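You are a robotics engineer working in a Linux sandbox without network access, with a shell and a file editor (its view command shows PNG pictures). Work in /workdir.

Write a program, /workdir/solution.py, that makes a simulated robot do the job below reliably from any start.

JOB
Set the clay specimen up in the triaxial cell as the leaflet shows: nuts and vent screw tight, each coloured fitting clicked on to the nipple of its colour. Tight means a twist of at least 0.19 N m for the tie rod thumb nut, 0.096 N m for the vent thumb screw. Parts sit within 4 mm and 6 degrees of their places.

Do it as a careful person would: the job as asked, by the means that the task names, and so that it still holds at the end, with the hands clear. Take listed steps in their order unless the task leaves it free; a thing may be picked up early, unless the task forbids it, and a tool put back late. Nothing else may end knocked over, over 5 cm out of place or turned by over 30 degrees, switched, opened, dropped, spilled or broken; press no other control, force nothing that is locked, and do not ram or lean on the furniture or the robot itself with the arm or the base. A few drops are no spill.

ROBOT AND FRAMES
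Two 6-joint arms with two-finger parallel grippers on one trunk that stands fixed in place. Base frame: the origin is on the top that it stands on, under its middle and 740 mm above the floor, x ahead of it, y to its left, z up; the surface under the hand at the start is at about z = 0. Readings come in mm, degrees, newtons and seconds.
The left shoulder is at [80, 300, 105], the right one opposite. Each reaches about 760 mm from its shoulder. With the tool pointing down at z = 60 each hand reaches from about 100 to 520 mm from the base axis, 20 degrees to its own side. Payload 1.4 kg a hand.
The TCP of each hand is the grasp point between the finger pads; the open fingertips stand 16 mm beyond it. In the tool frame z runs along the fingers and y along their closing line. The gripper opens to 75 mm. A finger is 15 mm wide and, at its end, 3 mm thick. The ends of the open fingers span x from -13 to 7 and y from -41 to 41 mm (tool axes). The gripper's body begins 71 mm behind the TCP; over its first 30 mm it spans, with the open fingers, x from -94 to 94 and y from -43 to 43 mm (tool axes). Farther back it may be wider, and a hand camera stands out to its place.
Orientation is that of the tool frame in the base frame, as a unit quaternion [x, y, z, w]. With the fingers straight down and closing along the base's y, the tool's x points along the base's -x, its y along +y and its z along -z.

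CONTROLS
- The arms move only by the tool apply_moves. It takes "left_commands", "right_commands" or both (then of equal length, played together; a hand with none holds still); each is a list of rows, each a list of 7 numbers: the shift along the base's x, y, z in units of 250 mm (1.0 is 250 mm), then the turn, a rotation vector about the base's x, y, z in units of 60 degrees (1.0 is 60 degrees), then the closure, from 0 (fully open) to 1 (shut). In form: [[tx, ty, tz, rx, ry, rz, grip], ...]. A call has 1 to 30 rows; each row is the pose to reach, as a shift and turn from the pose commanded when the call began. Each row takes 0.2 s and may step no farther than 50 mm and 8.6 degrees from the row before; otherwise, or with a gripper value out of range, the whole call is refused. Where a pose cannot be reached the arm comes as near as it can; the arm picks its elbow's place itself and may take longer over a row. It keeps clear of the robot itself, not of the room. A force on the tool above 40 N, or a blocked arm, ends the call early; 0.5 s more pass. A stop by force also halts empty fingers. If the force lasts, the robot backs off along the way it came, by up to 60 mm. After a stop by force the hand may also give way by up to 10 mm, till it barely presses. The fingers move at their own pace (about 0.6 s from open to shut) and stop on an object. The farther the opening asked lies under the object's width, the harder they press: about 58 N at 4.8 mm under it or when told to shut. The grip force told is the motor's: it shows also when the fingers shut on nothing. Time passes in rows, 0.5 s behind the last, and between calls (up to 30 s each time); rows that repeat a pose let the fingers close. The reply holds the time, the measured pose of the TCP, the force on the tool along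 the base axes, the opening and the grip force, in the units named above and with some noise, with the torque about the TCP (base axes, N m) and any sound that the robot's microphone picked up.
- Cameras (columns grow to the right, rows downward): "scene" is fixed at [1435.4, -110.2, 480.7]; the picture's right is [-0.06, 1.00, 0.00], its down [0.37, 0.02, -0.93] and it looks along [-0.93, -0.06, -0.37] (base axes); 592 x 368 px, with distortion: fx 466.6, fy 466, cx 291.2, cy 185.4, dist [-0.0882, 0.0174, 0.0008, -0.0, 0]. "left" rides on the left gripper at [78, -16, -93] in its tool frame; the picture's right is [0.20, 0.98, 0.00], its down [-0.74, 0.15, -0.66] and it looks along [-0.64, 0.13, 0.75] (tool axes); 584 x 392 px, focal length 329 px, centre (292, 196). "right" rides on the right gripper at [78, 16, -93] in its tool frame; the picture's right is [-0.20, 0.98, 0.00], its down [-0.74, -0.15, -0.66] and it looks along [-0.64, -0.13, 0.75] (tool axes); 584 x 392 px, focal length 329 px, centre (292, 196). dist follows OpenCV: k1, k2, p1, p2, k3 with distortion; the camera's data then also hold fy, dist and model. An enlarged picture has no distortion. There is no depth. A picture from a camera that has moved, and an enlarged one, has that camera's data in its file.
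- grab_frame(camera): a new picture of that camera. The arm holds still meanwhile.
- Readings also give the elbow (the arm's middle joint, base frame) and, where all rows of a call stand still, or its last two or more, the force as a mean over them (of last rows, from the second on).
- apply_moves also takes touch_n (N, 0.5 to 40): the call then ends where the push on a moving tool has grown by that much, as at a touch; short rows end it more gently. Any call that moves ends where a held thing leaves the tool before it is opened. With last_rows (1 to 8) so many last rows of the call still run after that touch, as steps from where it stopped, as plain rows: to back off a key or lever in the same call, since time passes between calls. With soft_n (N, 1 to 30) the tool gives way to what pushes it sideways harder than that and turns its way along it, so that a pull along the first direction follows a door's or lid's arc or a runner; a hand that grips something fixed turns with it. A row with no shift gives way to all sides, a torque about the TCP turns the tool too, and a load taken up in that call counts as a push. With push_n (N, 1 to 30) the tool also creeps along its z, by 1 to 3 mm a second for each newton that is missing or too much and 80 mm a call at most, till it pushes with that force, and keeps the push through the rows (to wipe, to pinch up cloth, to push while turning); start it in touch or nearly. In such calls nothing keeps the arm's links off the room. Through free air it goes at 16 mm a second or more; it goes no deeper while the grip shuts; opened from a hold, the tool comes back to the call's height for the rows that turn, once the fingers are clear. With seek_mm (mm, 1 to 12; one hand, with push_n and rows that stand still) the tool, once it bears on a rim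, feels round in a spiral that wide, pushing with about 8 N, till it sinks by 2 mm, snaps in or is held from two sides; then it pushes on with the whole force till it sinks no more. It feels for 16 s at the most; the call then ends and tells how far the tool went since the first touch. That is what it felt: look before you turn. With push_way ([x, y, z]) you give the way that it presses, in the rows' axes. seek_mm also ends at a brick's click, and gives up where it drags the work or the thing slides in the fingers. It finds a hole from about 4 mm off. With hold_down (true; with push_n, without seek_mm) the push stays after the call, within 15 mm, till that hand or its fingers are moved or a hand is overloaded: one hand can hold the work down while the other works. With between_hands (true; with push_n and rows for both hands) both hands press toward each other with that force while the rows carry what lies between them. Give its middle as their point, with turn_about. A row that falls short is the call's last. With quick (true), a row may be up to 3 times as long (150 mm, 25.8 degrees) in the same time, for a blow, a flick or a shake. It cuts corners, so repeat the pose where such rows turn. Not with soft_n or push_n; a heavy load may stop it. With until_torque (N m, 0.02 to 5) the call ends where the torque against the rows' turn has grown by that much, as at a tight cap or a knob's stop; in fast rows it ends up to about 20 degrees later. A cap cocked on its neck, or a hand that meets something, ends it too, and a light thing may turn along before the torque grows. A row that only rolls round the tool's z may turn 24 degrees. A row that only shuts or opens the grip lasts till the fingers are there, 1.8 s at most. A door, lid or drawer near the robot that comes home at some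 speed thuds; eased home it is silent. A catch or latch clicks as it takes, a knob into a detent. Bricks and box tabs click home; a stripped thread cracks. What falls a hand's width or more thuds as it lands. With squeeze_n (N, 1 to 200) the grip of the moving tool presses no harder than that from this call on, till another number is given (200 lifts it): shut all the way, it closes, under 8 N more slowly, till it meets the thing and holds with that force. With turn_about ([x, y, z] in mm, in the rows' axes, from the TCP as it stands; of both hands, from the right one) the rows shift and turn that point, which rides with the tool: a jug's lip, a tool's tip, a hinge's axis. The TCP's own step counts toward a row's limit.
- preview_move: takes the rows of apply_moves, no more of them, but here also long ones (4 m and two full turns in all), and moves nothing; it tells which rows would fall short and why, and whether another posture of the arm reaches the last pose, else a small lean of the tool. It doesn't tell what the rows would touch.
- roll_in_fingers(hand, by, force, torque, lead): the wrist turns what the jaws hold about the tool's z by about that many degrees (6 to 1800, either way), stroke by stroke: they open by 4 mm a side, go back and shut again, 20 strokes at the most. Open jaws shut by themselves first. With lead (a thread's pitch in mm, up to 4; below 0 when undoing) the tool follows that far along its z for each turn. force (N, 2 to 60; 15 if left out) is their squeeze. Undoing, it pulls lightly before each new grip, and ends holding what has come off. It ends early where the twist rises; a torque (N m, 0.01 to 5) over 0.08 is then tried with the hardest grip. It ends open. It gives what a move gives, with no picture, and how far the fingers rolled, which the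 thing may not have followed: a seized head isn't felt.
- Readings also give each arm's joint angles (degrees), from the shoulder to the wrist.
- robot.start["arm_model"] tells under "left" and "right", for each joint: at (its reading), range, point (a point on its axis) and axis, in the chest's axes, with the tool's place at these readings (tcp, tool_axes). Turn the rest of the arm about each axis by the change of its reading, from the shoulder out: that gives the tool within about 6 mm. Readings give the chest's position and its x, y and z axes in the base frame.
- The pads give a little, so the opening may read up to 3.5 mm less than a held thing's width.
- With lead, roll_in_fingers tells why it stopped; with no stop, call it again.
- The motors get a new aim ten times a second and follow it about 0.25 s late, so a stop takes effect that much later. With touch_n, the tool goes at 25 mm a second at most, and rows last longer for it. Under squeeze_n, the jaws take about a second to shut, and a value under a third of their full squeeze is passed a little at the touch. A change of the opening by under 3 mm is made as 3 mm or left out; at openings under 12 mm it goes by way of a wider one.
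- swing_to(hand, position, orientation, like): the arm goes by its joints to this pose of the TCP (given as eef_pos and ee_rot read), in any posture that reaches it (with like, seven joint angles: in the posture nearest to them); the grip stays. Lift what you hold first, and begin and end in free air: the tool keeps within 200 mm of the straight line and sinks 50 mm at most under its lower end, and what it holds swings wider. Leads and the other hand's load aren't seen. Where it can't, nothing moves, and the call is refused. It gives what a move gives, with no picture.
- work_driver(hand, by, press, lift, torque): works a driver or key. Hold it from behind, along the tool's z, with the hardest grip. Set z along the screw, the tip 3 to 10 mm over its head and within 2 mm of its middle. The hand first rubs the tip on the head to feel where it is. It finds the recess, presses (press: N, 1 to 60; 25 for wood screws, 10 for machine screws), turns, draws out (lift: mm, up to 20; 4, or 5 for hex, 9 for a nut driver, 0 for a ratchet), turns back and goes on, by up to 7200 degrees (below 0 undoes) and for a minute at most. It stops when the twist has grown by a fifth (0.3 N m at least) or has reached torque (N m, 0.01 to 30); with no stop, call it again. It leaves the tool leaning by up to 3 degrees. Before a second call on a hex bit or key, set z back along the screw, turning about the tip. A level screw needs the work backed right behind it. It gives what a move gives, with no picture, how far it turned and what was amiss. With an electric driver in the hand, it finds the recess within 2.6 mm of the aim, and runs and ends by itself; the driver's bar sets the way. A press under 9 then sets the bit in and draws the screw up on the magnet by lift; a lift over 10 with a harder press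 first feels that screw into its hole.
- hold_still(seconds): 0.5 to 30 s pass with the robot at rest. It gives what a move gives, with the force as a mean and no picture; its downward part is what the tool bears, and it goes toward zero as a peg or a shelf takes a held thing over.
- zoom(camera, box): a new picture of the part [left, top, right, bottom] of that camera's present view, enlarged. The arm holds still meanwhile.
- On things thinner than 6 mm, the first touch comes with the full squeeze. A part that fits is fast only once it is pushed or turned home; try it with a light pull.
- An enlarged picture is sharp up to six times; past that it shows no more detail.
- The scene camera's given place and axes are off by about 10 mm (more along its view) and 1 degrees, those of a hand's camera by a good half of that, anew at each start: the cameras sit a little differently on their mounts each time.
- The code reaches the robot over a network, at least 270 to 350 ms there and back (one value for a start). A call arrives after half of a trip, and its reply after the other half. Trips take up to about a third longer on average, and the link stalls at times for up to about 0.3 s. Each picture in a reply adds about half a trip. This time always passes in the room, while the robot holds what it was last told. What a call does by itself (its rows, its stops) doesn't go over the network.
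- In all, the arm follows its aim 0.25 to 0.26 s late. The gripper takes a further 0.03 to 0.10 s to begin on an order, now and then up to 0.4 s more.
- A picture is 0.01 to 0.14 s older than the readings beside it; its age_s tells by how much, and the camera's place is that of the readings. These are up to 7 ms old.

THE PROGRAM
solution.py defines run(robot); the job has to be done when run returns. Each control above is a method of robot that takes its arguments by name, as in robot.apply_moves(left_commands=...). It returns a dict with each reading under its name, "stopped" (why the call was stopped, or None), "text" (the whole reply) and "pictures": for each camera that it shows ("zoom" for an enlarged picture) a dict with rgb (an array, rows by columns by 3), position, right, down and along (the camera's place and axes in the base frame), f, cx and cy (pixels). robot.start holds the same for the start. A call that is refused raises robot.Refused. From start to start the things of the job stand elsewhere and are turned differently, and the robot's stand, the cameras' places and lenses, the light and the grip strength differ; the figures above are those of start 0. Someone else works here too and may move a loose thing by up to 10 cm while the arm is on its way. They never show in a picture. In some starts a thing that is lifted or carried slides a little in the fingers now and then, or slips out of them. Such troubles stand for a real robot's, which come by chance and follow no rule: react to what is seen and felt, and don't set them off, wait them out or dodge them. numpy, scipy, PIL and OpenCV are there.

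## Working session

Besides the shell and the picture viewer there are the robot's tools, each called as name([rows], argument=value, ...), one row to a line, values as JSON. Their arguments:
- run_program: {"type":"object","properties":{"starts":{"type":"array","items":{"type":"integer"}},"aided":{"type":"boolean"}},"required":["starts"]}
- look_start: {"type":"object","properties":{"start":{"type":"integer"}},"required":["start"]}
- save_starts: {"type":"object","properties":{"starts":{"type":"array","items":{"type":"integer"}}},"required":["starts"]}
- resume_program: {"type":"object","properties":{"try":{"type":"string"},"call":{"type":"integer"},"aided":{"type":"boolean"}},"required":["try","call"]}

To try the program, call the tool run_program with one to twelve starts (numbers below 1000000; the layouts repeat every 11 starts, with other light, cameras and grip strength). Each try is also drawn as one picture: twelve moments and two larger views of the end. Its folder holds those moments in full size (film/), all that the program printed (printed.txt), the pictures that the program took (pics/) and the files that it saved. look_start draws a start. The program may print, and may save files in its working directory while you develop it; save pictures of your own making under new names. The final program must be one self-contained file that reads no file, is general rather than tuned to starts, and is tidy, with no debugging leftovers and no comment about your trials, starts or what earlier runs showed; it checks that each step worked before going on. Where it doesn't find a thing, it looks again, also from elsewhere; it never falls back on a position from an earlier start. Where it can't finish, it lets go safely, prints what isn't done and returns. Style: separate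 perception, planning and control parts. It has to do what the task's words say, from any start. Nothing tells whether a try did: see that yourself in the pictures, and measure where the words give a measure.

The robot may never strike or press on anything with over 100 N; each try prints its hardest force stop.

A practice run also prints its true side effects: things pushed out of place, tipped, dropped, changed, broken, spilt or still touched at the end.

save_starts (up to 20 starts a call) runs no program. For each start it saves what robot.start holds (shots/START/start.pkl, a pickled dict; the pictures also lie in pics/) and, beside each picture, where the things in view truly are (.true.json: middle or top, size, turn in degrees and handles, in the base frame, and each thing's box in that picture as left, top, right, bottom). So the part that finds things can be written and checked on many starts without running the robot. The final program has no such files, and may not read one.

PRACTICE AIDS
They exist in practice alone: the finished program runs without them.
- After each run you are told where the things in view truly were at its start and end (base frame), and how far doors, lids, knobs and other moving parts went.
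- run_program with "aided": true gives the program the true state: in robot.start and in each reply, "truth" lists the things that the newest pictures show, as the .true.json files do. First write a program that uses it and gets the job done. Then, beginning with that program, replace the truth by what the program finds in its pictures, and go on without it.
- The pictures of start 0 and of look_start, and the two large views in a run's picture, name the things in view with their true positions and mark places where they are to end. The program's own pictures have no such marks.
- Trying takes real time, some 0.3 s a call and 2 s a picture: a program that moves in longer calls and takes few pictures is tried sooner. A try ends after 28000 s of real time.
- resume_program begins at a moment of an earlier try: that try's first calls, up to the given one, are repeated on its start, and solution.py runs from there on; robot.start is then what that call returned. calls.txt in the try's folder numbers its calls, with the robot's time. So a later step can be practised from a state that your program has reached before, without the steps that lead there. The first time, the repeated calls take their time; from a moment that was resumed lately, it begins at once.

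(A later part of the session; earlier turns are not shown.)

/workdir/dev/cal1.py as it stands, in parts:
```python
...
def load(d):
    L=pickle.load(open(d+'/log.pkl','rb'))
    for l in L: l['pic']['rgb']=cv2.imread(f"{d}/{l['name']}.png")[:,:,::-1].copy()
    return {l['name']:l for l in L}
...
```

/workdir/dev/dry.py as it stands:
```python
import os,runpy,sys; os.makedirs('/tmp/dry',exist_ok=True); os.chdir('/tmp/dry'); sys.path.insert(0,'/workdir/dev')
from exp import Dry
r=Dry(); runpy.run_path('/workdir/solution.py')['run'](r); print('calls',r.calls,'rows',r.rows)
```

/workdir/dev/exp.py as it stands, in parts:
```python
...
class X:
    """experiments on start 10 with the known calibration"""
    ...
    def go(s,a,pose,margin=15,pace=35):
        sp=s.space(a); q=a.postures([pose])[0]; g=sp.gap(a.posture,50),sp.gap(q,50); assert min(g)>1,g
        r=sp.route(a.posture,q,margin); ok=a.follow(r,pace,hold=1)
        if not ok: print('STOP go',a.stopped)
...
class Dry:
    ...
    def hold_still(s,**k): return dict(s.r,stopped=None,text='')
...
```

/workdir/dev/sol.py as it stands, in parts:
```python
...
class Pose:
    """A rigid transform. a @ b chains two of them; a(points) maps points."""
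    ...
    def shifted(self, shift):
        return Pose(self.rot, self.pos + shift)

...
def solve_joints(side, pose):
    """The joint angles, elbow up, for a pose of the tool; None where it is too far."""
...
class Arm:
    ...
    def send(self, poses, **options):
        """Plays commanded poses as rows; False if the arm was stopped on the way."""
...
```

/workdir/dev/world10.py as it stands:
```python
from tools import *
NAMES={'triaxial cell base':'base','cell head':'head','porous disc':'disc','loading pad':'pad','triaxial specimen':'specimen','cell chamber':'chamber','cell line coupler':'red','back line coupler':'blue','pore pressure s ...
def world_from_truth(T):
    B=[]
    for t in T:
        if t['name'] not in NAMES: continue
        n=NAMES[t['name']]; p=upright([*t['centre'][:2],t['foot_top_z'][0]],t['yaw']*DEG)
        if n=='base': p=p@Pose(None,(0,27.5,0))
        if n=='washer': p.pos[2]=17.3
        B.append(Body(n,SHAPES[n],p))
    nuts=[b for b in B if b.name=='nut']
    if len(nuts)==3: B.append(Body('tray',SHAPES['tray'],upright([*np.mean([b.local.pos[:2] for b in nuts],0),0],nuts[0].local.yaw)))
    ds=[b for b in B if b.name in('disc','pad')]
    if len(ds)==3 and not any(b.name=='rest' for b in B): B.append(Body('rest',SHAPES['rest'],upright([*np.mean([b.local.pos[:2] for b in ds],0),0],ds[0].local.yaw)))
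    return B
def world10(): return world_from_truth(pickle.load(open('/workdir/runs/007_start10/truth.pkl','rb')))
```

View /workdir/v/a.png

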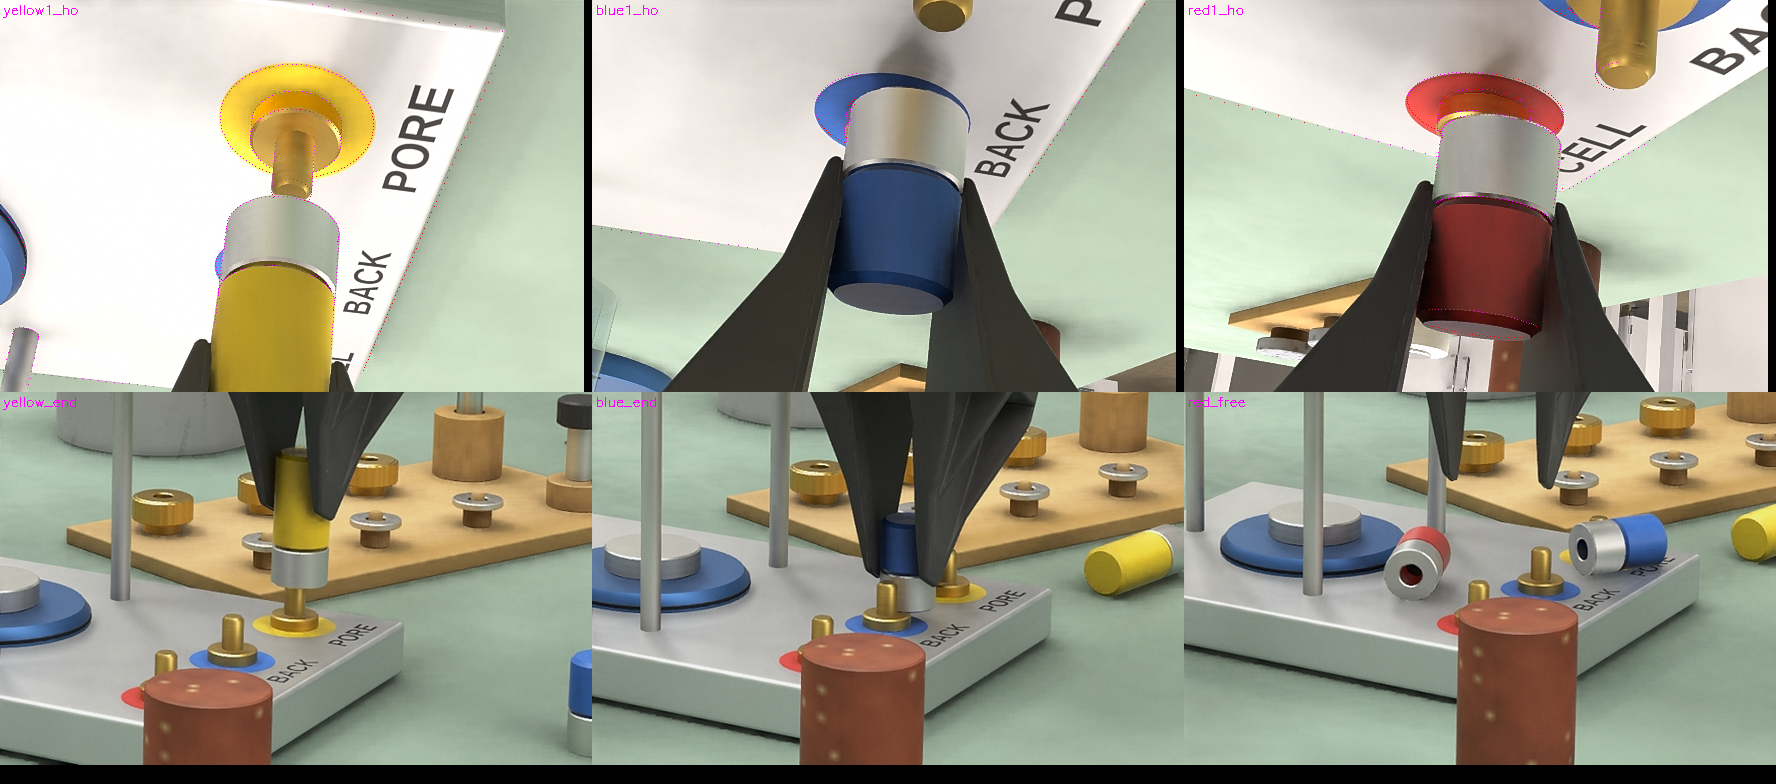

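```bash
cd /workdir
cat > solution.py <<'E'
import sys; sys.path.insert(0,'/workdir/dev')
from exp import *
def run(robot):
    x=X(robot); out=[]; a=x.L
    x.go(a,Pose(aim(-30,30),(420,20,130))); P=a.command
    for ax in range(3):
        seq=[*np.arange(0,4.1,.5),*np.arange(3.5,-4.1,-.5),*np.arange(-3.5,.1,.5)]
        for i,s in enumerate(seq):
            T=P.shifted(np.eye(3)[ax]*s); a.send([T]); r=robot.hold_still(seconds=.5) if i%8==7 else None
            out.append(dict(ax=ax,s=s,cmd=solve_joints('left',T),q=a.joints.copy(),pos=a.read.pos-P.pos,F=a.force,T=a.torque,later=r and np.array(r['left_eef_pos'])-P.pos))
    print(a.text)
    pickle.dump(out,open('lag.pkl','wb'))
E
python3 dev/dry.py | tail -1
```

```text
calls 100 rows 109
```

run_program(starts=[10])

```text
start 10: the program ran to its end; ended at 129 s after 112 calls; force stops 0; side effects: none; picture: runs/016_start10/film.png
truly, at the start (base frame, mm): triaxial cell base middle [409.0, -94.0, 99.0], turned 145.0 degrees; porous disc middle [815.0, -264.0, 20.0], turned 128.0 degrees; porous disc middle [772.0, -209.0, 20.0], turned 128.0 degrees; triaxial specimen middle [648.0, -73.0, 38.0], turned 166.0 degrees; loading pad middle [729.0, -154.0, 24.0], turned 128.0 degrees; cell chamber middle [545.0, -268.0, 71.0], turned 119.0 degrees; cell head middle [668.0, -375.0, 18.0], turned 141.0 degrees; loading ram middle [123.0, 129.0, 53.0], turned 121.0 degrees; tie rod thumb nut middle [217.0, -26.0, 16.0], turned 121.0 degrees; tie rod thumb nut middle [186.0, 25.0, 16.0], turned 121.0 degrees; tie rod thumb nut middle [155.0, 76.0, 16.0], turned 121.0 degrees; vent thumb screw middle [183.0, 166.0, 35.0], turned 121.0 degrees; cell line coupler middle [400.0, 222.0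, 17.0], turned 120.0 degrees; back line coupler middle [493.0, 89.0, 17.0], turned 119.0 degrees; pore pressure sensor middle [453.0, 174.0, 25.0], turned 161.0 degrees; leaflet middle [466.0, -519.0, 133.0], turned 124.0 degrees
truly, at the end (base frame, mm): triaxial cell base middle [409.0, -94.0, 99.0], turned 145.0 degrees; porous disc middle [815.0, -264.0, 20.0], turned 128.0 degrees; porous disc middle [772.0, -209.0, 20.0], turned 128.0 degrees; triaxial specimen middle [648.0, -73.0, 38.0], turned 166.0 degrees; loading pad middle [729.0, -154.0, 24.0], turned 128.0 degrees; cell chamber middle [545.0, -268.0, 71.0], turned 119.0 degrees; cell head middle [668.0, -375.0, 18.0], turned 141.0 degrees; tie rod thumb nut middle [217.0, -26.0, 16.0], turned 121.0 degrees; tie rod thumb nut middle [186.0, 25.0, 16.0], turned 121.0 degrees; tie rod thumb nut middle [155.0, 76.0, 16.0], turned 121.0 degrees; vent thumb screw middle [183.0, 166.0, 35.0], turned 121.0 degrees; cell line coupler middle [400.0, 222.0, 17.0], turned 120.0 degrees; back line coupler middle [493.0, 89.0, 17.0], turned 119.0 degrees; pore pressure sensor middle [453.0, 174.0, 25.0], turned 161.0 degrees; leaflet middle [466.0, -519.0, 133.0], turned 124.0 degrees; fittings rack middle [200.0, 69.0, 19.0], turned 121.0 degrees
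clock: 128.8
left_eef_pos: [419.0, 15.5, 133.2]
left_ee_rot: [0.221, 0.938, -0.079, 0.255]
left_ft_force: [-0.9, 0.4, -0.8]
left_ft_torque: [0.0, -0.01, 0.0]
left_gripper_width: 75.0
left_gripper_force: 0.1
left_joint angles: [38.9, 22.4, 0.0, 78.4, 48.5, 94.3, 11.2]
left_elbow: [153.9, 224.0, 349.1]
right_eef_pos: [399.0, -296.7, 126.7]
right_ee_rot: [0.001, 1.0, 0.003, -0.01]
right_ft_force: [-0.1, -1.4, -0.3]
right_ft_torque: [-0.01, 0.01, -0.03]
right_gripper_width: 75.0
right_gripper_force: 0.1
right_joint angles: [0.4, 26.3, 0.0, 71.9, 83.0, 89.7, 0.4]
right_elbow: [196.9, -299.2, 342.1]
left joints allow a turn about the tool's z of: [130.0, -110.0]
chest position: [0.2, -0.1, 104.9]
chest axes: [[1.0, 0.0, 0.0], [0.0, 1.0, 0.0], [0.0, 0.0, 1.0]]
```

```bash
cd /workdir/dev; python3 - <<'E'
from tools import *
D=pickle.load(open('/workdir/runs/016_start10/lag.pkl','rb')); c0=D[0]['cmd']
for d in D:
    if d['ax']!=1: print(d['ax'],f"{d['s']:4.1f}",d['pos'],'cmd',d['cmd']-c0,'q',d['q']-c0,'F',d['F'],'' if d['later'] is None else d['later'])
E
```

```text
0  0.0 [-0.94  0.34 -2.1 ] cmd [0. 0. 0. 0. 0. 0.] q [ 0.    0.21  0.02  0.26 -0.05  0.22] F [ 1.27 -0.78  0.35] 
0  0.5 [-0.74  0.54 -2.1 ] cmd [-0.04  0.09 -0.13  0.03 -0.02 -0.04] q [-0.04  0.22  0.01  0.26 -0.07  0.18] F [ 0.5 -0.1  1. ] 
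0  1.0 [-0.64  1.04 -2.2 ] cmd [-0.09  0.19 -0.26  0.07 -0.04 -0.08] q [-0.1   0.16  0.12  0.2  -0.1   0.13] F [ 0.   0.1 -0.1] 
0  1.5 [-0.44  0.94 -2.1 ] cmd [-0.13  0.28 -0.39  0.1  -0.07 -0.11] q [-0.09  0.11  0.2   0.07 -0.02  0.23] F [-0.4  0.  -0.8] 
0  2.0 [-0.34  0.74 -1.8 ] cmd [-0.17  0.37 -0.52  0.14 -0.09 -0.15] q [-0.07  0.16  0.06  0.16 -0.01  0.24] F [-1.   0.5 -0.3] 
0  2.5 [1.06 0.04 0.1 ] cmd [-0.22  0.47 -0.65  0.17 -0.11 -0.19] q [-0.14  0.14 -0.2   0.01 -0.11  0.16] F [-2.5  2.  -1.9] 
0  3.0 [1.46 0.04 0.3 ] cmd [-0.26  0.56 -0.78  0.21 -0.13 -0.23] q [-0.18  0.21 -0.34  0.07 -0.1   0.24] F [-1.4  1.5 -0.9] 
0  3.5 [1.46 0.04 0.4 ] cmd [-0.3   0.65 -0.91  0.24 -0.16 -0.26] q [-0.18  0.21 -0.36  0.1  -0.1   0.24] F [-0.9  1.9 -0.4] [ 1.46 -0.06  0.4 ]
0  4.0 [ 2.56 -0.36  1.  ] cmd [-0.35  0.75 -1.05  0.28 -0.18 -0.3 ] q [-0.21  0.39 -0.71  0.17 -0.07  0.19] F [-0.9  0.4 -0.9] 
0  3.5 [ 2.26 -0.76  1.  ] cmd [-0.3   0.65 -0.91  0.24 -0.16 -0.26] q [-0.14  0.4  -0.73  0.18 -0.07  0.14] F [ 0.5 -0.7  0.9] 
0  3.0 [ 2.46 -0.46  1.  ] cmd [-0.26  0.56 -0.78  0.21 -0.13 -0.23] q [-0.19  0.38 -0.71  0.17 -0.06  0.21] F [-1.5  0.4 -0.4] 
0  2.5 [ 2.16 -0.86  1.1 ] cmd [-0.22  0.47 -0.65  0.17 -0.11 -0.19] q [-0.12  0.4  -0.75  0.21 -0.06  0.16] F [-0.6  1.   0.2] 
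0  2.0 [ 2.16 -0.66  0.9 ] cmd [-0.17  0.37 -0.52  0.14 -0.09 -0.15] q [-0.14  0.36 -0.66  0.15 -0.07  0.14] F [0.8 0.  1.2] 
0  1.5 [ 2.16 -0.66  0.9 ] cmd [-0.13  0.28 -0.39  0.1  -0.07 -0.11] q [-0.14  0.36 -0.66  0.15 -0.07  0.14] F [ 0.8 -0.5  0.1] 
0  1.0 [ 0.86 -0.26 -1.  ] cmd [-0.09  0.19 -0.26  0.07 -0.04 -0.08] q [-0.07  0.28 -0.19  0.01 -0.02  0.21] F [ 0.7 -2.   0.6] 
0  0.5 [ 0.86 -0.26 -1.  ] cmd [-0.04  0.09 -0.13  0.03 -0.02 -0.04] q [-0.07  0.28 -0.19  0.01 -0.02  0.21] F [ 0.7 -1.2 -0.3] [ 0.86 -0.26 -1.1 ]
0  0.0 [ 0.26  0.34 -1.9 ] cmd [0. 0. 0. 0. 0. 0.] q [-0.08  0.33 -0.16  0.2  -0.01  0.24] F [ 1.9 -2.   0.4] 
0 -0.5 [-0.04 -0.06 -2.  ] cmd [ 0.04 -0.09  0.13 -0.03  0.02  0.04] q [-0.05  0.27 -0.02  0.06 -0.14  0.15] F [ 2.2 -1.5  0.9] 
0 -1.0 [-0.94  0.14 -2.  ] cmd [ 0.09 -0.19  0.26 -0.07  0.05  0.08] q [ 0.    0.07  0.25 -0.01 -0.11  0.2 ] F [ 2.9 -2.   0.1] 
0 -1.5 [-0.94  0.14 -2.1 ] cmd [ 0.13 -0.28  0.39 -0.1   0.07  0.11] q [ 0.    0.07  0.28 -0.04 -0.11  0.2 ] F [ 1.5 -0.9  0.8] 
0 -2.0 [-1.64  0.24 -2.  ] cmd [ 0.18 -0.37  0.51 -0.13  0.09  0.15] q [ 0.05 -0.08  0.46 -0.07 -0.08  0.24] F [ 1.7 -1.2  0.9] 
0 -2.5 [-1.64  0.24 -2.  ] cmd [ 0.22 -0.46  0.64 -0.17  0.11  0.19] q [ 0.05 -0.08  0.46 -0.07 -0.08  0.24] F [ 1.8 -1.   0.7] 
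0 -3.0 [-2.44 -0.06 -2.3 ] cmd [ 0.26 -0.55  0.77 -0.2   0.14  0.23] q [ 0.18 -0.01  0.37  0.14  0.04  0.37] F [ 1.5 -0.3  1. ] 
0 -3.5 [-2.94  0.54 -2.4 ] cmd [ 0.31 -0.65  0.9  -0.23  0.16  0.27] q [ 0.14 -0.37  0.95 -0.27 -0.04  0.31] F [ 1.7 -0.7  0.3] [-2.94  0.54 -2.4 ]
0 -4.0 [-2.94  0.54 -2.4 ] cmd [ 0.35 -0.74  1.02 -0.26  0.18  0.3 ] q [ 0.16 -0.19  0.65  0.04  0.03  0.35] F [ 1.3 -0.4  0.5] 
0 -3.5 [-3.04  0.54 -2.4 ] cmd [ 0.31 -0.65  0.9  -0.23  0.16  0.27] q [ 0.17 -0.21  0.68  0.03  0.03  0.36] F [ 0.9 -0.8  0.3] 
0 -3.0 [-3.04  0.54 -2.5 ] cmd [ 0.26 -0.55  0.77 -0.2   0.14  0.23] q [ 0.17 -0.21  0.7   0.01  0.03  0.36] F [ 0.8 -1.6 -0.1] 
0 -2.5 [-2.94  0.64 -2.5 ] cmd [ 0.22 -0.46  0.64 -0.17  0.11  0.19] q [ 0.15 -0.21  0.7   0.01  0.02  0.34] F [ 0.1 -0.2  0.5] 
0 -2.0 [-2.94  0.64 -2.5 ] cmd [ 0.18 -0.37  0.51 -0.13  0.09  0.15] q [ 0.15 -0.21  0.7   0.01  0.02  0.34] F [ 0.2  0.2 -0.8] 
0 -1.5 [-2.34  1.14 -2.1 ] cmd [ 0.13 -0.28  0.39 -0.1   0.07  0.11] q [ 0.06 -0.27  0.73 -0.07  0.06  0.36] F [-0.2  0.3 -0.8] 
0 -1.0 [-2.54  0.94 -2.1 ] cmd [ 0.09 -0.19  0.26 -0.07  0.05  0.08] q [ 0.1  -0.28  0.74 -0.07  0.08  0.39] F [ 0.2  0.9 -0.3] 
0 -0.5 [-1.74  0.34 -0.8 ] cmd [ 0.04 -0.09  0.13 -0.03  0.02  0.04] q [ 0.09 -0.29  0.56 -0.15  0.06  0.35] F [-0.6  0.6 -1. ] [-1.64  0.34 -0.7 ]
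0  0.0 [-1.04  0.74  0.2 ] cmd [0. 0. 0. 0. 0. 0.] q [-0.03 -0.36  0.48 -0.17 -0.03  0.36] F [-1.3  1.5 -1.2] 
2  0.0 [ 0.46 -0.46 -0.5 ] cmd [0. 0. 0. 0. 0. 0.] q [ 0.01  0.15 -0.09 -0.05  0.03  0.15] F [ 0.34 -1.19  0.57] 
2  0.5 [ 0.46 -0.46 -0.5 ] cmd [ 0.    0.01 -0.12  0.12  0.    0.  ] q [ 0.01  0.15 -0.09 -0.05  0.03  0.15] F [ 0.2 -1.6  0. ] 
2  1.0 [ 0.16 -0.16 -0.6 ] cmd [ 0.    0.01 -0.25  0.23  0.    0.  ] q [-0.02  0.14 -0.1   0.06 -0.03  0.15] F [-1.5  1.2 -1.2] 
2  1.5 [-0.04 -0.36 -0.4 ] cmd [ 0.    0.02 -0.37  0.35  0.    0.  ] q [ 0.02  0.14 -0.14  0.11 -0.01  0.18] F [ 0.7  0.6 -0.5] 
2  2.0 [-0.04 -0.36 -0.4 ] cmd [ 0.    0.03 -0.5   0.47  0.    0.  ] q [ 0.02  0.14 -0.14  0.11 -0.01  0.18] F [-1.1  0.1 -0.7] 
2  2.5 [-0.04 -0.16 -0.1 ] cmd [ 0.    0.04 -0.62  0.58  0.    0.  ] q [-0.    0.11 -0.17  0.16 -0.02  0.16] F [-1.5  0.5 -0.8] 
2  3.0 [-0.34 -0.16 -0.  ] cmd [ 0.    0.05 -0.75  0.7   0.    0.  ] q [ 0.05  0.2  -0.37  0.42  0.06  0.2 ] F [ 0.3  0.5 -1. ] 
2  3.5 [-0.34 -0.16 -0.  ] cmd [ 0.    0.06 -0.87  0.82  0.    0.  ] q [ 0.05  0.2  -0.37  0.42  0.06  0.2 ] F [-0.4  0.6 -1.6] [-0.34 -0.16 -0.  ]
2  4.0 [ 0.06 -0.36  2.6 ] cmd [ 0.    0.06 -1.    0.94  0.    0.  ] q [ 0.03  0.11 -0.74  0.64  0.04  0.17] F [-0.9  0.6 -1.3] 
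2  3.5 [-0.04 -0.56  2.7 ] cmd [ 0.    0.06 -0.87  0.82  0.    0.  ] q [ 0.06  0.12 -0.78  0.67  0.06  0.2 ] F [ 0.1  0.2 -0.2] 
2  3.0 [-0.44 -1.36  2.7 ] cmd [ 0.    0.05 -0.75  0.7   0.    0.  ] q [ 0.16 -0.01 -0.55  0.39  0.05  0.27] F [ 2.4 -2.1  1.4] 
2  2.5 [ 0.06 -0.86  2.2 ] cmd [ 0.    0.04 -0.62  0.58  0.    0.  ] q [ 0.08  0.18 -0.75  0.58  0.07  0.22] F [ 0.8 -0.7  0.1] 
2  2.0 [-0.54 -1.26  2.1 ] cmd [ 0.    0.03 -0.5   0.47  0.    0.  ] q [ 0.18  0.13 -0.67  0.56  0.09  0.2 ] F [-1.8  2.2 -1.8] 
2  1.5 [ 0.06 -0.36  2.  ] cmd [ 0.    0.02 -0.37  0.35  0.    0.  ] q [ 0.03  0.1  -0.59  0.5   0.04  0.17] F [1.7 0.  0.2] 
2  1.0 [-0.14  0.24  0.2 ] cmd [ 0.    0.01 -0.25  0.23  0.    0.  ] q [-0.01  0.18 -0.39  0.46  0.03  0.14] F [ 1.  -0.7  0.8] 
2  0.5 [-0.14  0.24  0.2 ] cmd [ 0.    0.01 -0.12  0.12  0.    0.  ] q [-0.01  0.18 -0.39  0.46  0.03  0.14] F [ 0.7 -1.5 -0.5] [-0.14  0.24  0.2 ]
2  0.0 [-0.24  0.14 -1.1 ] cmd [0. 0. 0. 0. 0. 0.] q [ 0.01  0.16 -0.06  0.15  0.04  0.16] F [ 0.7 -1.4  0. ] 
2 -0.5 [ 0.16  0.14 -1.4 ] cmd [ 0.   -0.01  0.12 -0.12  0.    0.  ] q [-0.05  0.08  0.18 -0.15 -0.01  0.23] F [ 0.2 -0.1  1.1] 
2 -1.0 [-0.04  0.04 -1.2 ] cmd [ 0.   -0.01  0.25 -0.23  0.    0.  ] q [-0.02  0.07  0.14 -0.11 -0.03  0.14] F [ 0.4 -0.2  0.2] 
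2 -1.5 [-0.24 -0.16 -1.6 ] cmd [ 0.   -0.02  0.37 -0.35  0.    0.  ] q [ 0.01  0.06  0.25 -0.2  -0.01  0.18] F [ 0.5 -0.9  0.8] 
2 -2.0 [-0.34 -0.26 -1.9 ] cmd [ 0.   -0.03  0.49 -0.47  0.    0.  ] q [ 0.06  0.19  0.08 -0.01  0.07  0.21] F [ 0.8 -0.7  0.4] 
2 -2.5 [-0.64 -0.26 -2.7 ] cmd [ 0.   -0.03  0.61 -0.58  0.    0.  ] q [ 0.08  0.13  0.35 -0.22  0.08  0.23] F [ 0.9 -1.5  0. ] 
2 -3.0 [-0.14 -0.26 -2.7 ] cmd [ 0.   -0.04  0.74 -0.7   0.    0.  ] q [ 0.02  0.08  0.47 -0.44 -0.01  0.18] F [ 0.8 -1.1  0.5] 
2 -3.5 [-0.44 -0.26 -2.9 ] cmd [ 0.   -0.04  0.86 -0.81  0.    0.  ] q [ 0.09  0.07  0.52 -0.42  0.13  0.21] F [ 0.2 -0.1  1.6] [-0.44 -0.16 -3.  ]
2 -4.0 [-0.44 -0.36 -4.6 ] cmd [ 0.   -0.05  0.98 -0.93  0.    0.  ] q [ 0.08  0.16  0.74 -0.64  0.08  0.22] F [ 1.4 -0.7  0.7] 
2 -3.5 [-0.44 -0.36 -4.7 ] cmd [ 0.   -0.04  0.86 -0.81  0.    0.  ] q [ 0.08  0.16  0.76 -0.66  0.08  0.22] F [1.  0.5 0.3] 
2 -3.0 [-0.54 -0.56 -4.6 ] cmd [ 0.   -0.04  0.74 -0.7   0.    0.  ] q [ 0.11  0.17  0.72 -0.63  0.09  0.25] F [ 1.8 -1.1  1.1] 
2 -2.5 [-0.34 -0.26 -4.6 ] cmd [ 0.   -0.03  0.61 -0.58  0.    0.  ] q [ 0.06  0.16  0.74 -0.64  0.07  0.21] F [ 0.3 -1.4  0.8] 
2 -2.0 [-0.54 -0.26 -4.6 ] cmd [ 0.   -0.03  0.49 -0.47  0.    0.  ] q [ 0.08  0.12  0.79 -0.65  0.08  0.22] F [ 0.2  0.2 -1.3] 
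2 -1.5 [-0.44 -0.26 -4.5 ] cmd [ 0.   -0.02  0.37 -0.35  0.    0.  ] q [ 0.07  0.14  0.74 -0.62  0.07  0.21] F [-0.2  0.1  0.4] 
2 -1.0 [ 0.16 -0.06 -3.  ] cmd [ 0.   -0.01  0.25 -0.23  0.    0.  ] q [-0.03  0.1   0.51 -0.5  -0.03  0.14] F [-0.9  0.5 -0.3] 
2 -0.5 [ 0.06 -0.16 -2.9 ] cmd [ 0.   -0.01  0.12 -0.12  0.    0.  ] q [-0.01  0.1   0.49 -0.48 -0.02  0.15] F [-0.2  0.3 -0.2] [ 0.06 -0.16 -2.9 ]
2  0.0 [-0.24 -0.16 -2.3 ] cmd [0. 0. 0. 0. 0. 0.] q [ 0.06  0.09  0.34 -0.28  0.11  0.19] F [-0.9  0.4 -0.8] 
```

```bash
cd /workdir; ls; wc -l src/*.py dev/*.py; cat solution.py
```

```text
dev
pics
runs
shots
solution.py
src
start0
v
   277 src/a_geometry.py
    84 src/b_parts.py
     5 src/c_consts.py
   244 src/d_fit.py
    81 src/e_kin.py
   117 src/f_hand.py
    93 src/g_plan.py
   123 src/h_arm.py
     5 dev/build.py
    30 dev/cal1.py
    47 dev/cal2.py
    42 dev/cal3.py
    56 dev/dims.py
    56 dev/dims2.py
     3 dev/dry.py
   125 dev/exp.py
    28 dev/feas.py
    10 dev/fing0.py
    53 dev/fing1.py
    16 dev/fing2.py
    30 dev/gen_poses.py
    10 dev/gv.py
    18 dev/kin0.py
     9 dev/lag2.py
    14 dev/lagplot.py
    83 dev/lib.py
    14 dev/mont.py
    12 dev/p1.py
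    24 dev/p2.py
     8 dev/reach.py
    13 dev/show.py
  1024 dev/sol.py
    33 dev/t_model.py
    42 dev/tools.py
    16 dev/world10.py
  2845 total
import sys; sys.path.insert(0,'/workdir/dev')
from exp import *
def run(robot):
    x=X(robot); out=[]; a=x.L
    x.go(a,Pose(aim(-30,30),(420,20,130))); P=a.command
    for ax in range(3):
        seq=[*np.arange(0,4.1,.5),*np.arange(3.5,-4.1,-.5),*np.arange(-3.5,.1,.5)]
        for i,s in enumerate(seq):
            T=P.shifted(np.eye(3)[ax]*s); a.send([T]); r=robot.hold_still(seconds=.5) if i%8==7 else None
            out.append(dict(ax=ax,s=s,cmd=solve_joints('left',T),q=a.joints.copy(),pos=a.read.pos-P.pos,F=a.force,T=a.torque,later=r and np.array(r['left_eef_pos'])-P.pos))
    print(a.text)
    pickle.dump(out,open('lag.pkl','wb'))
```

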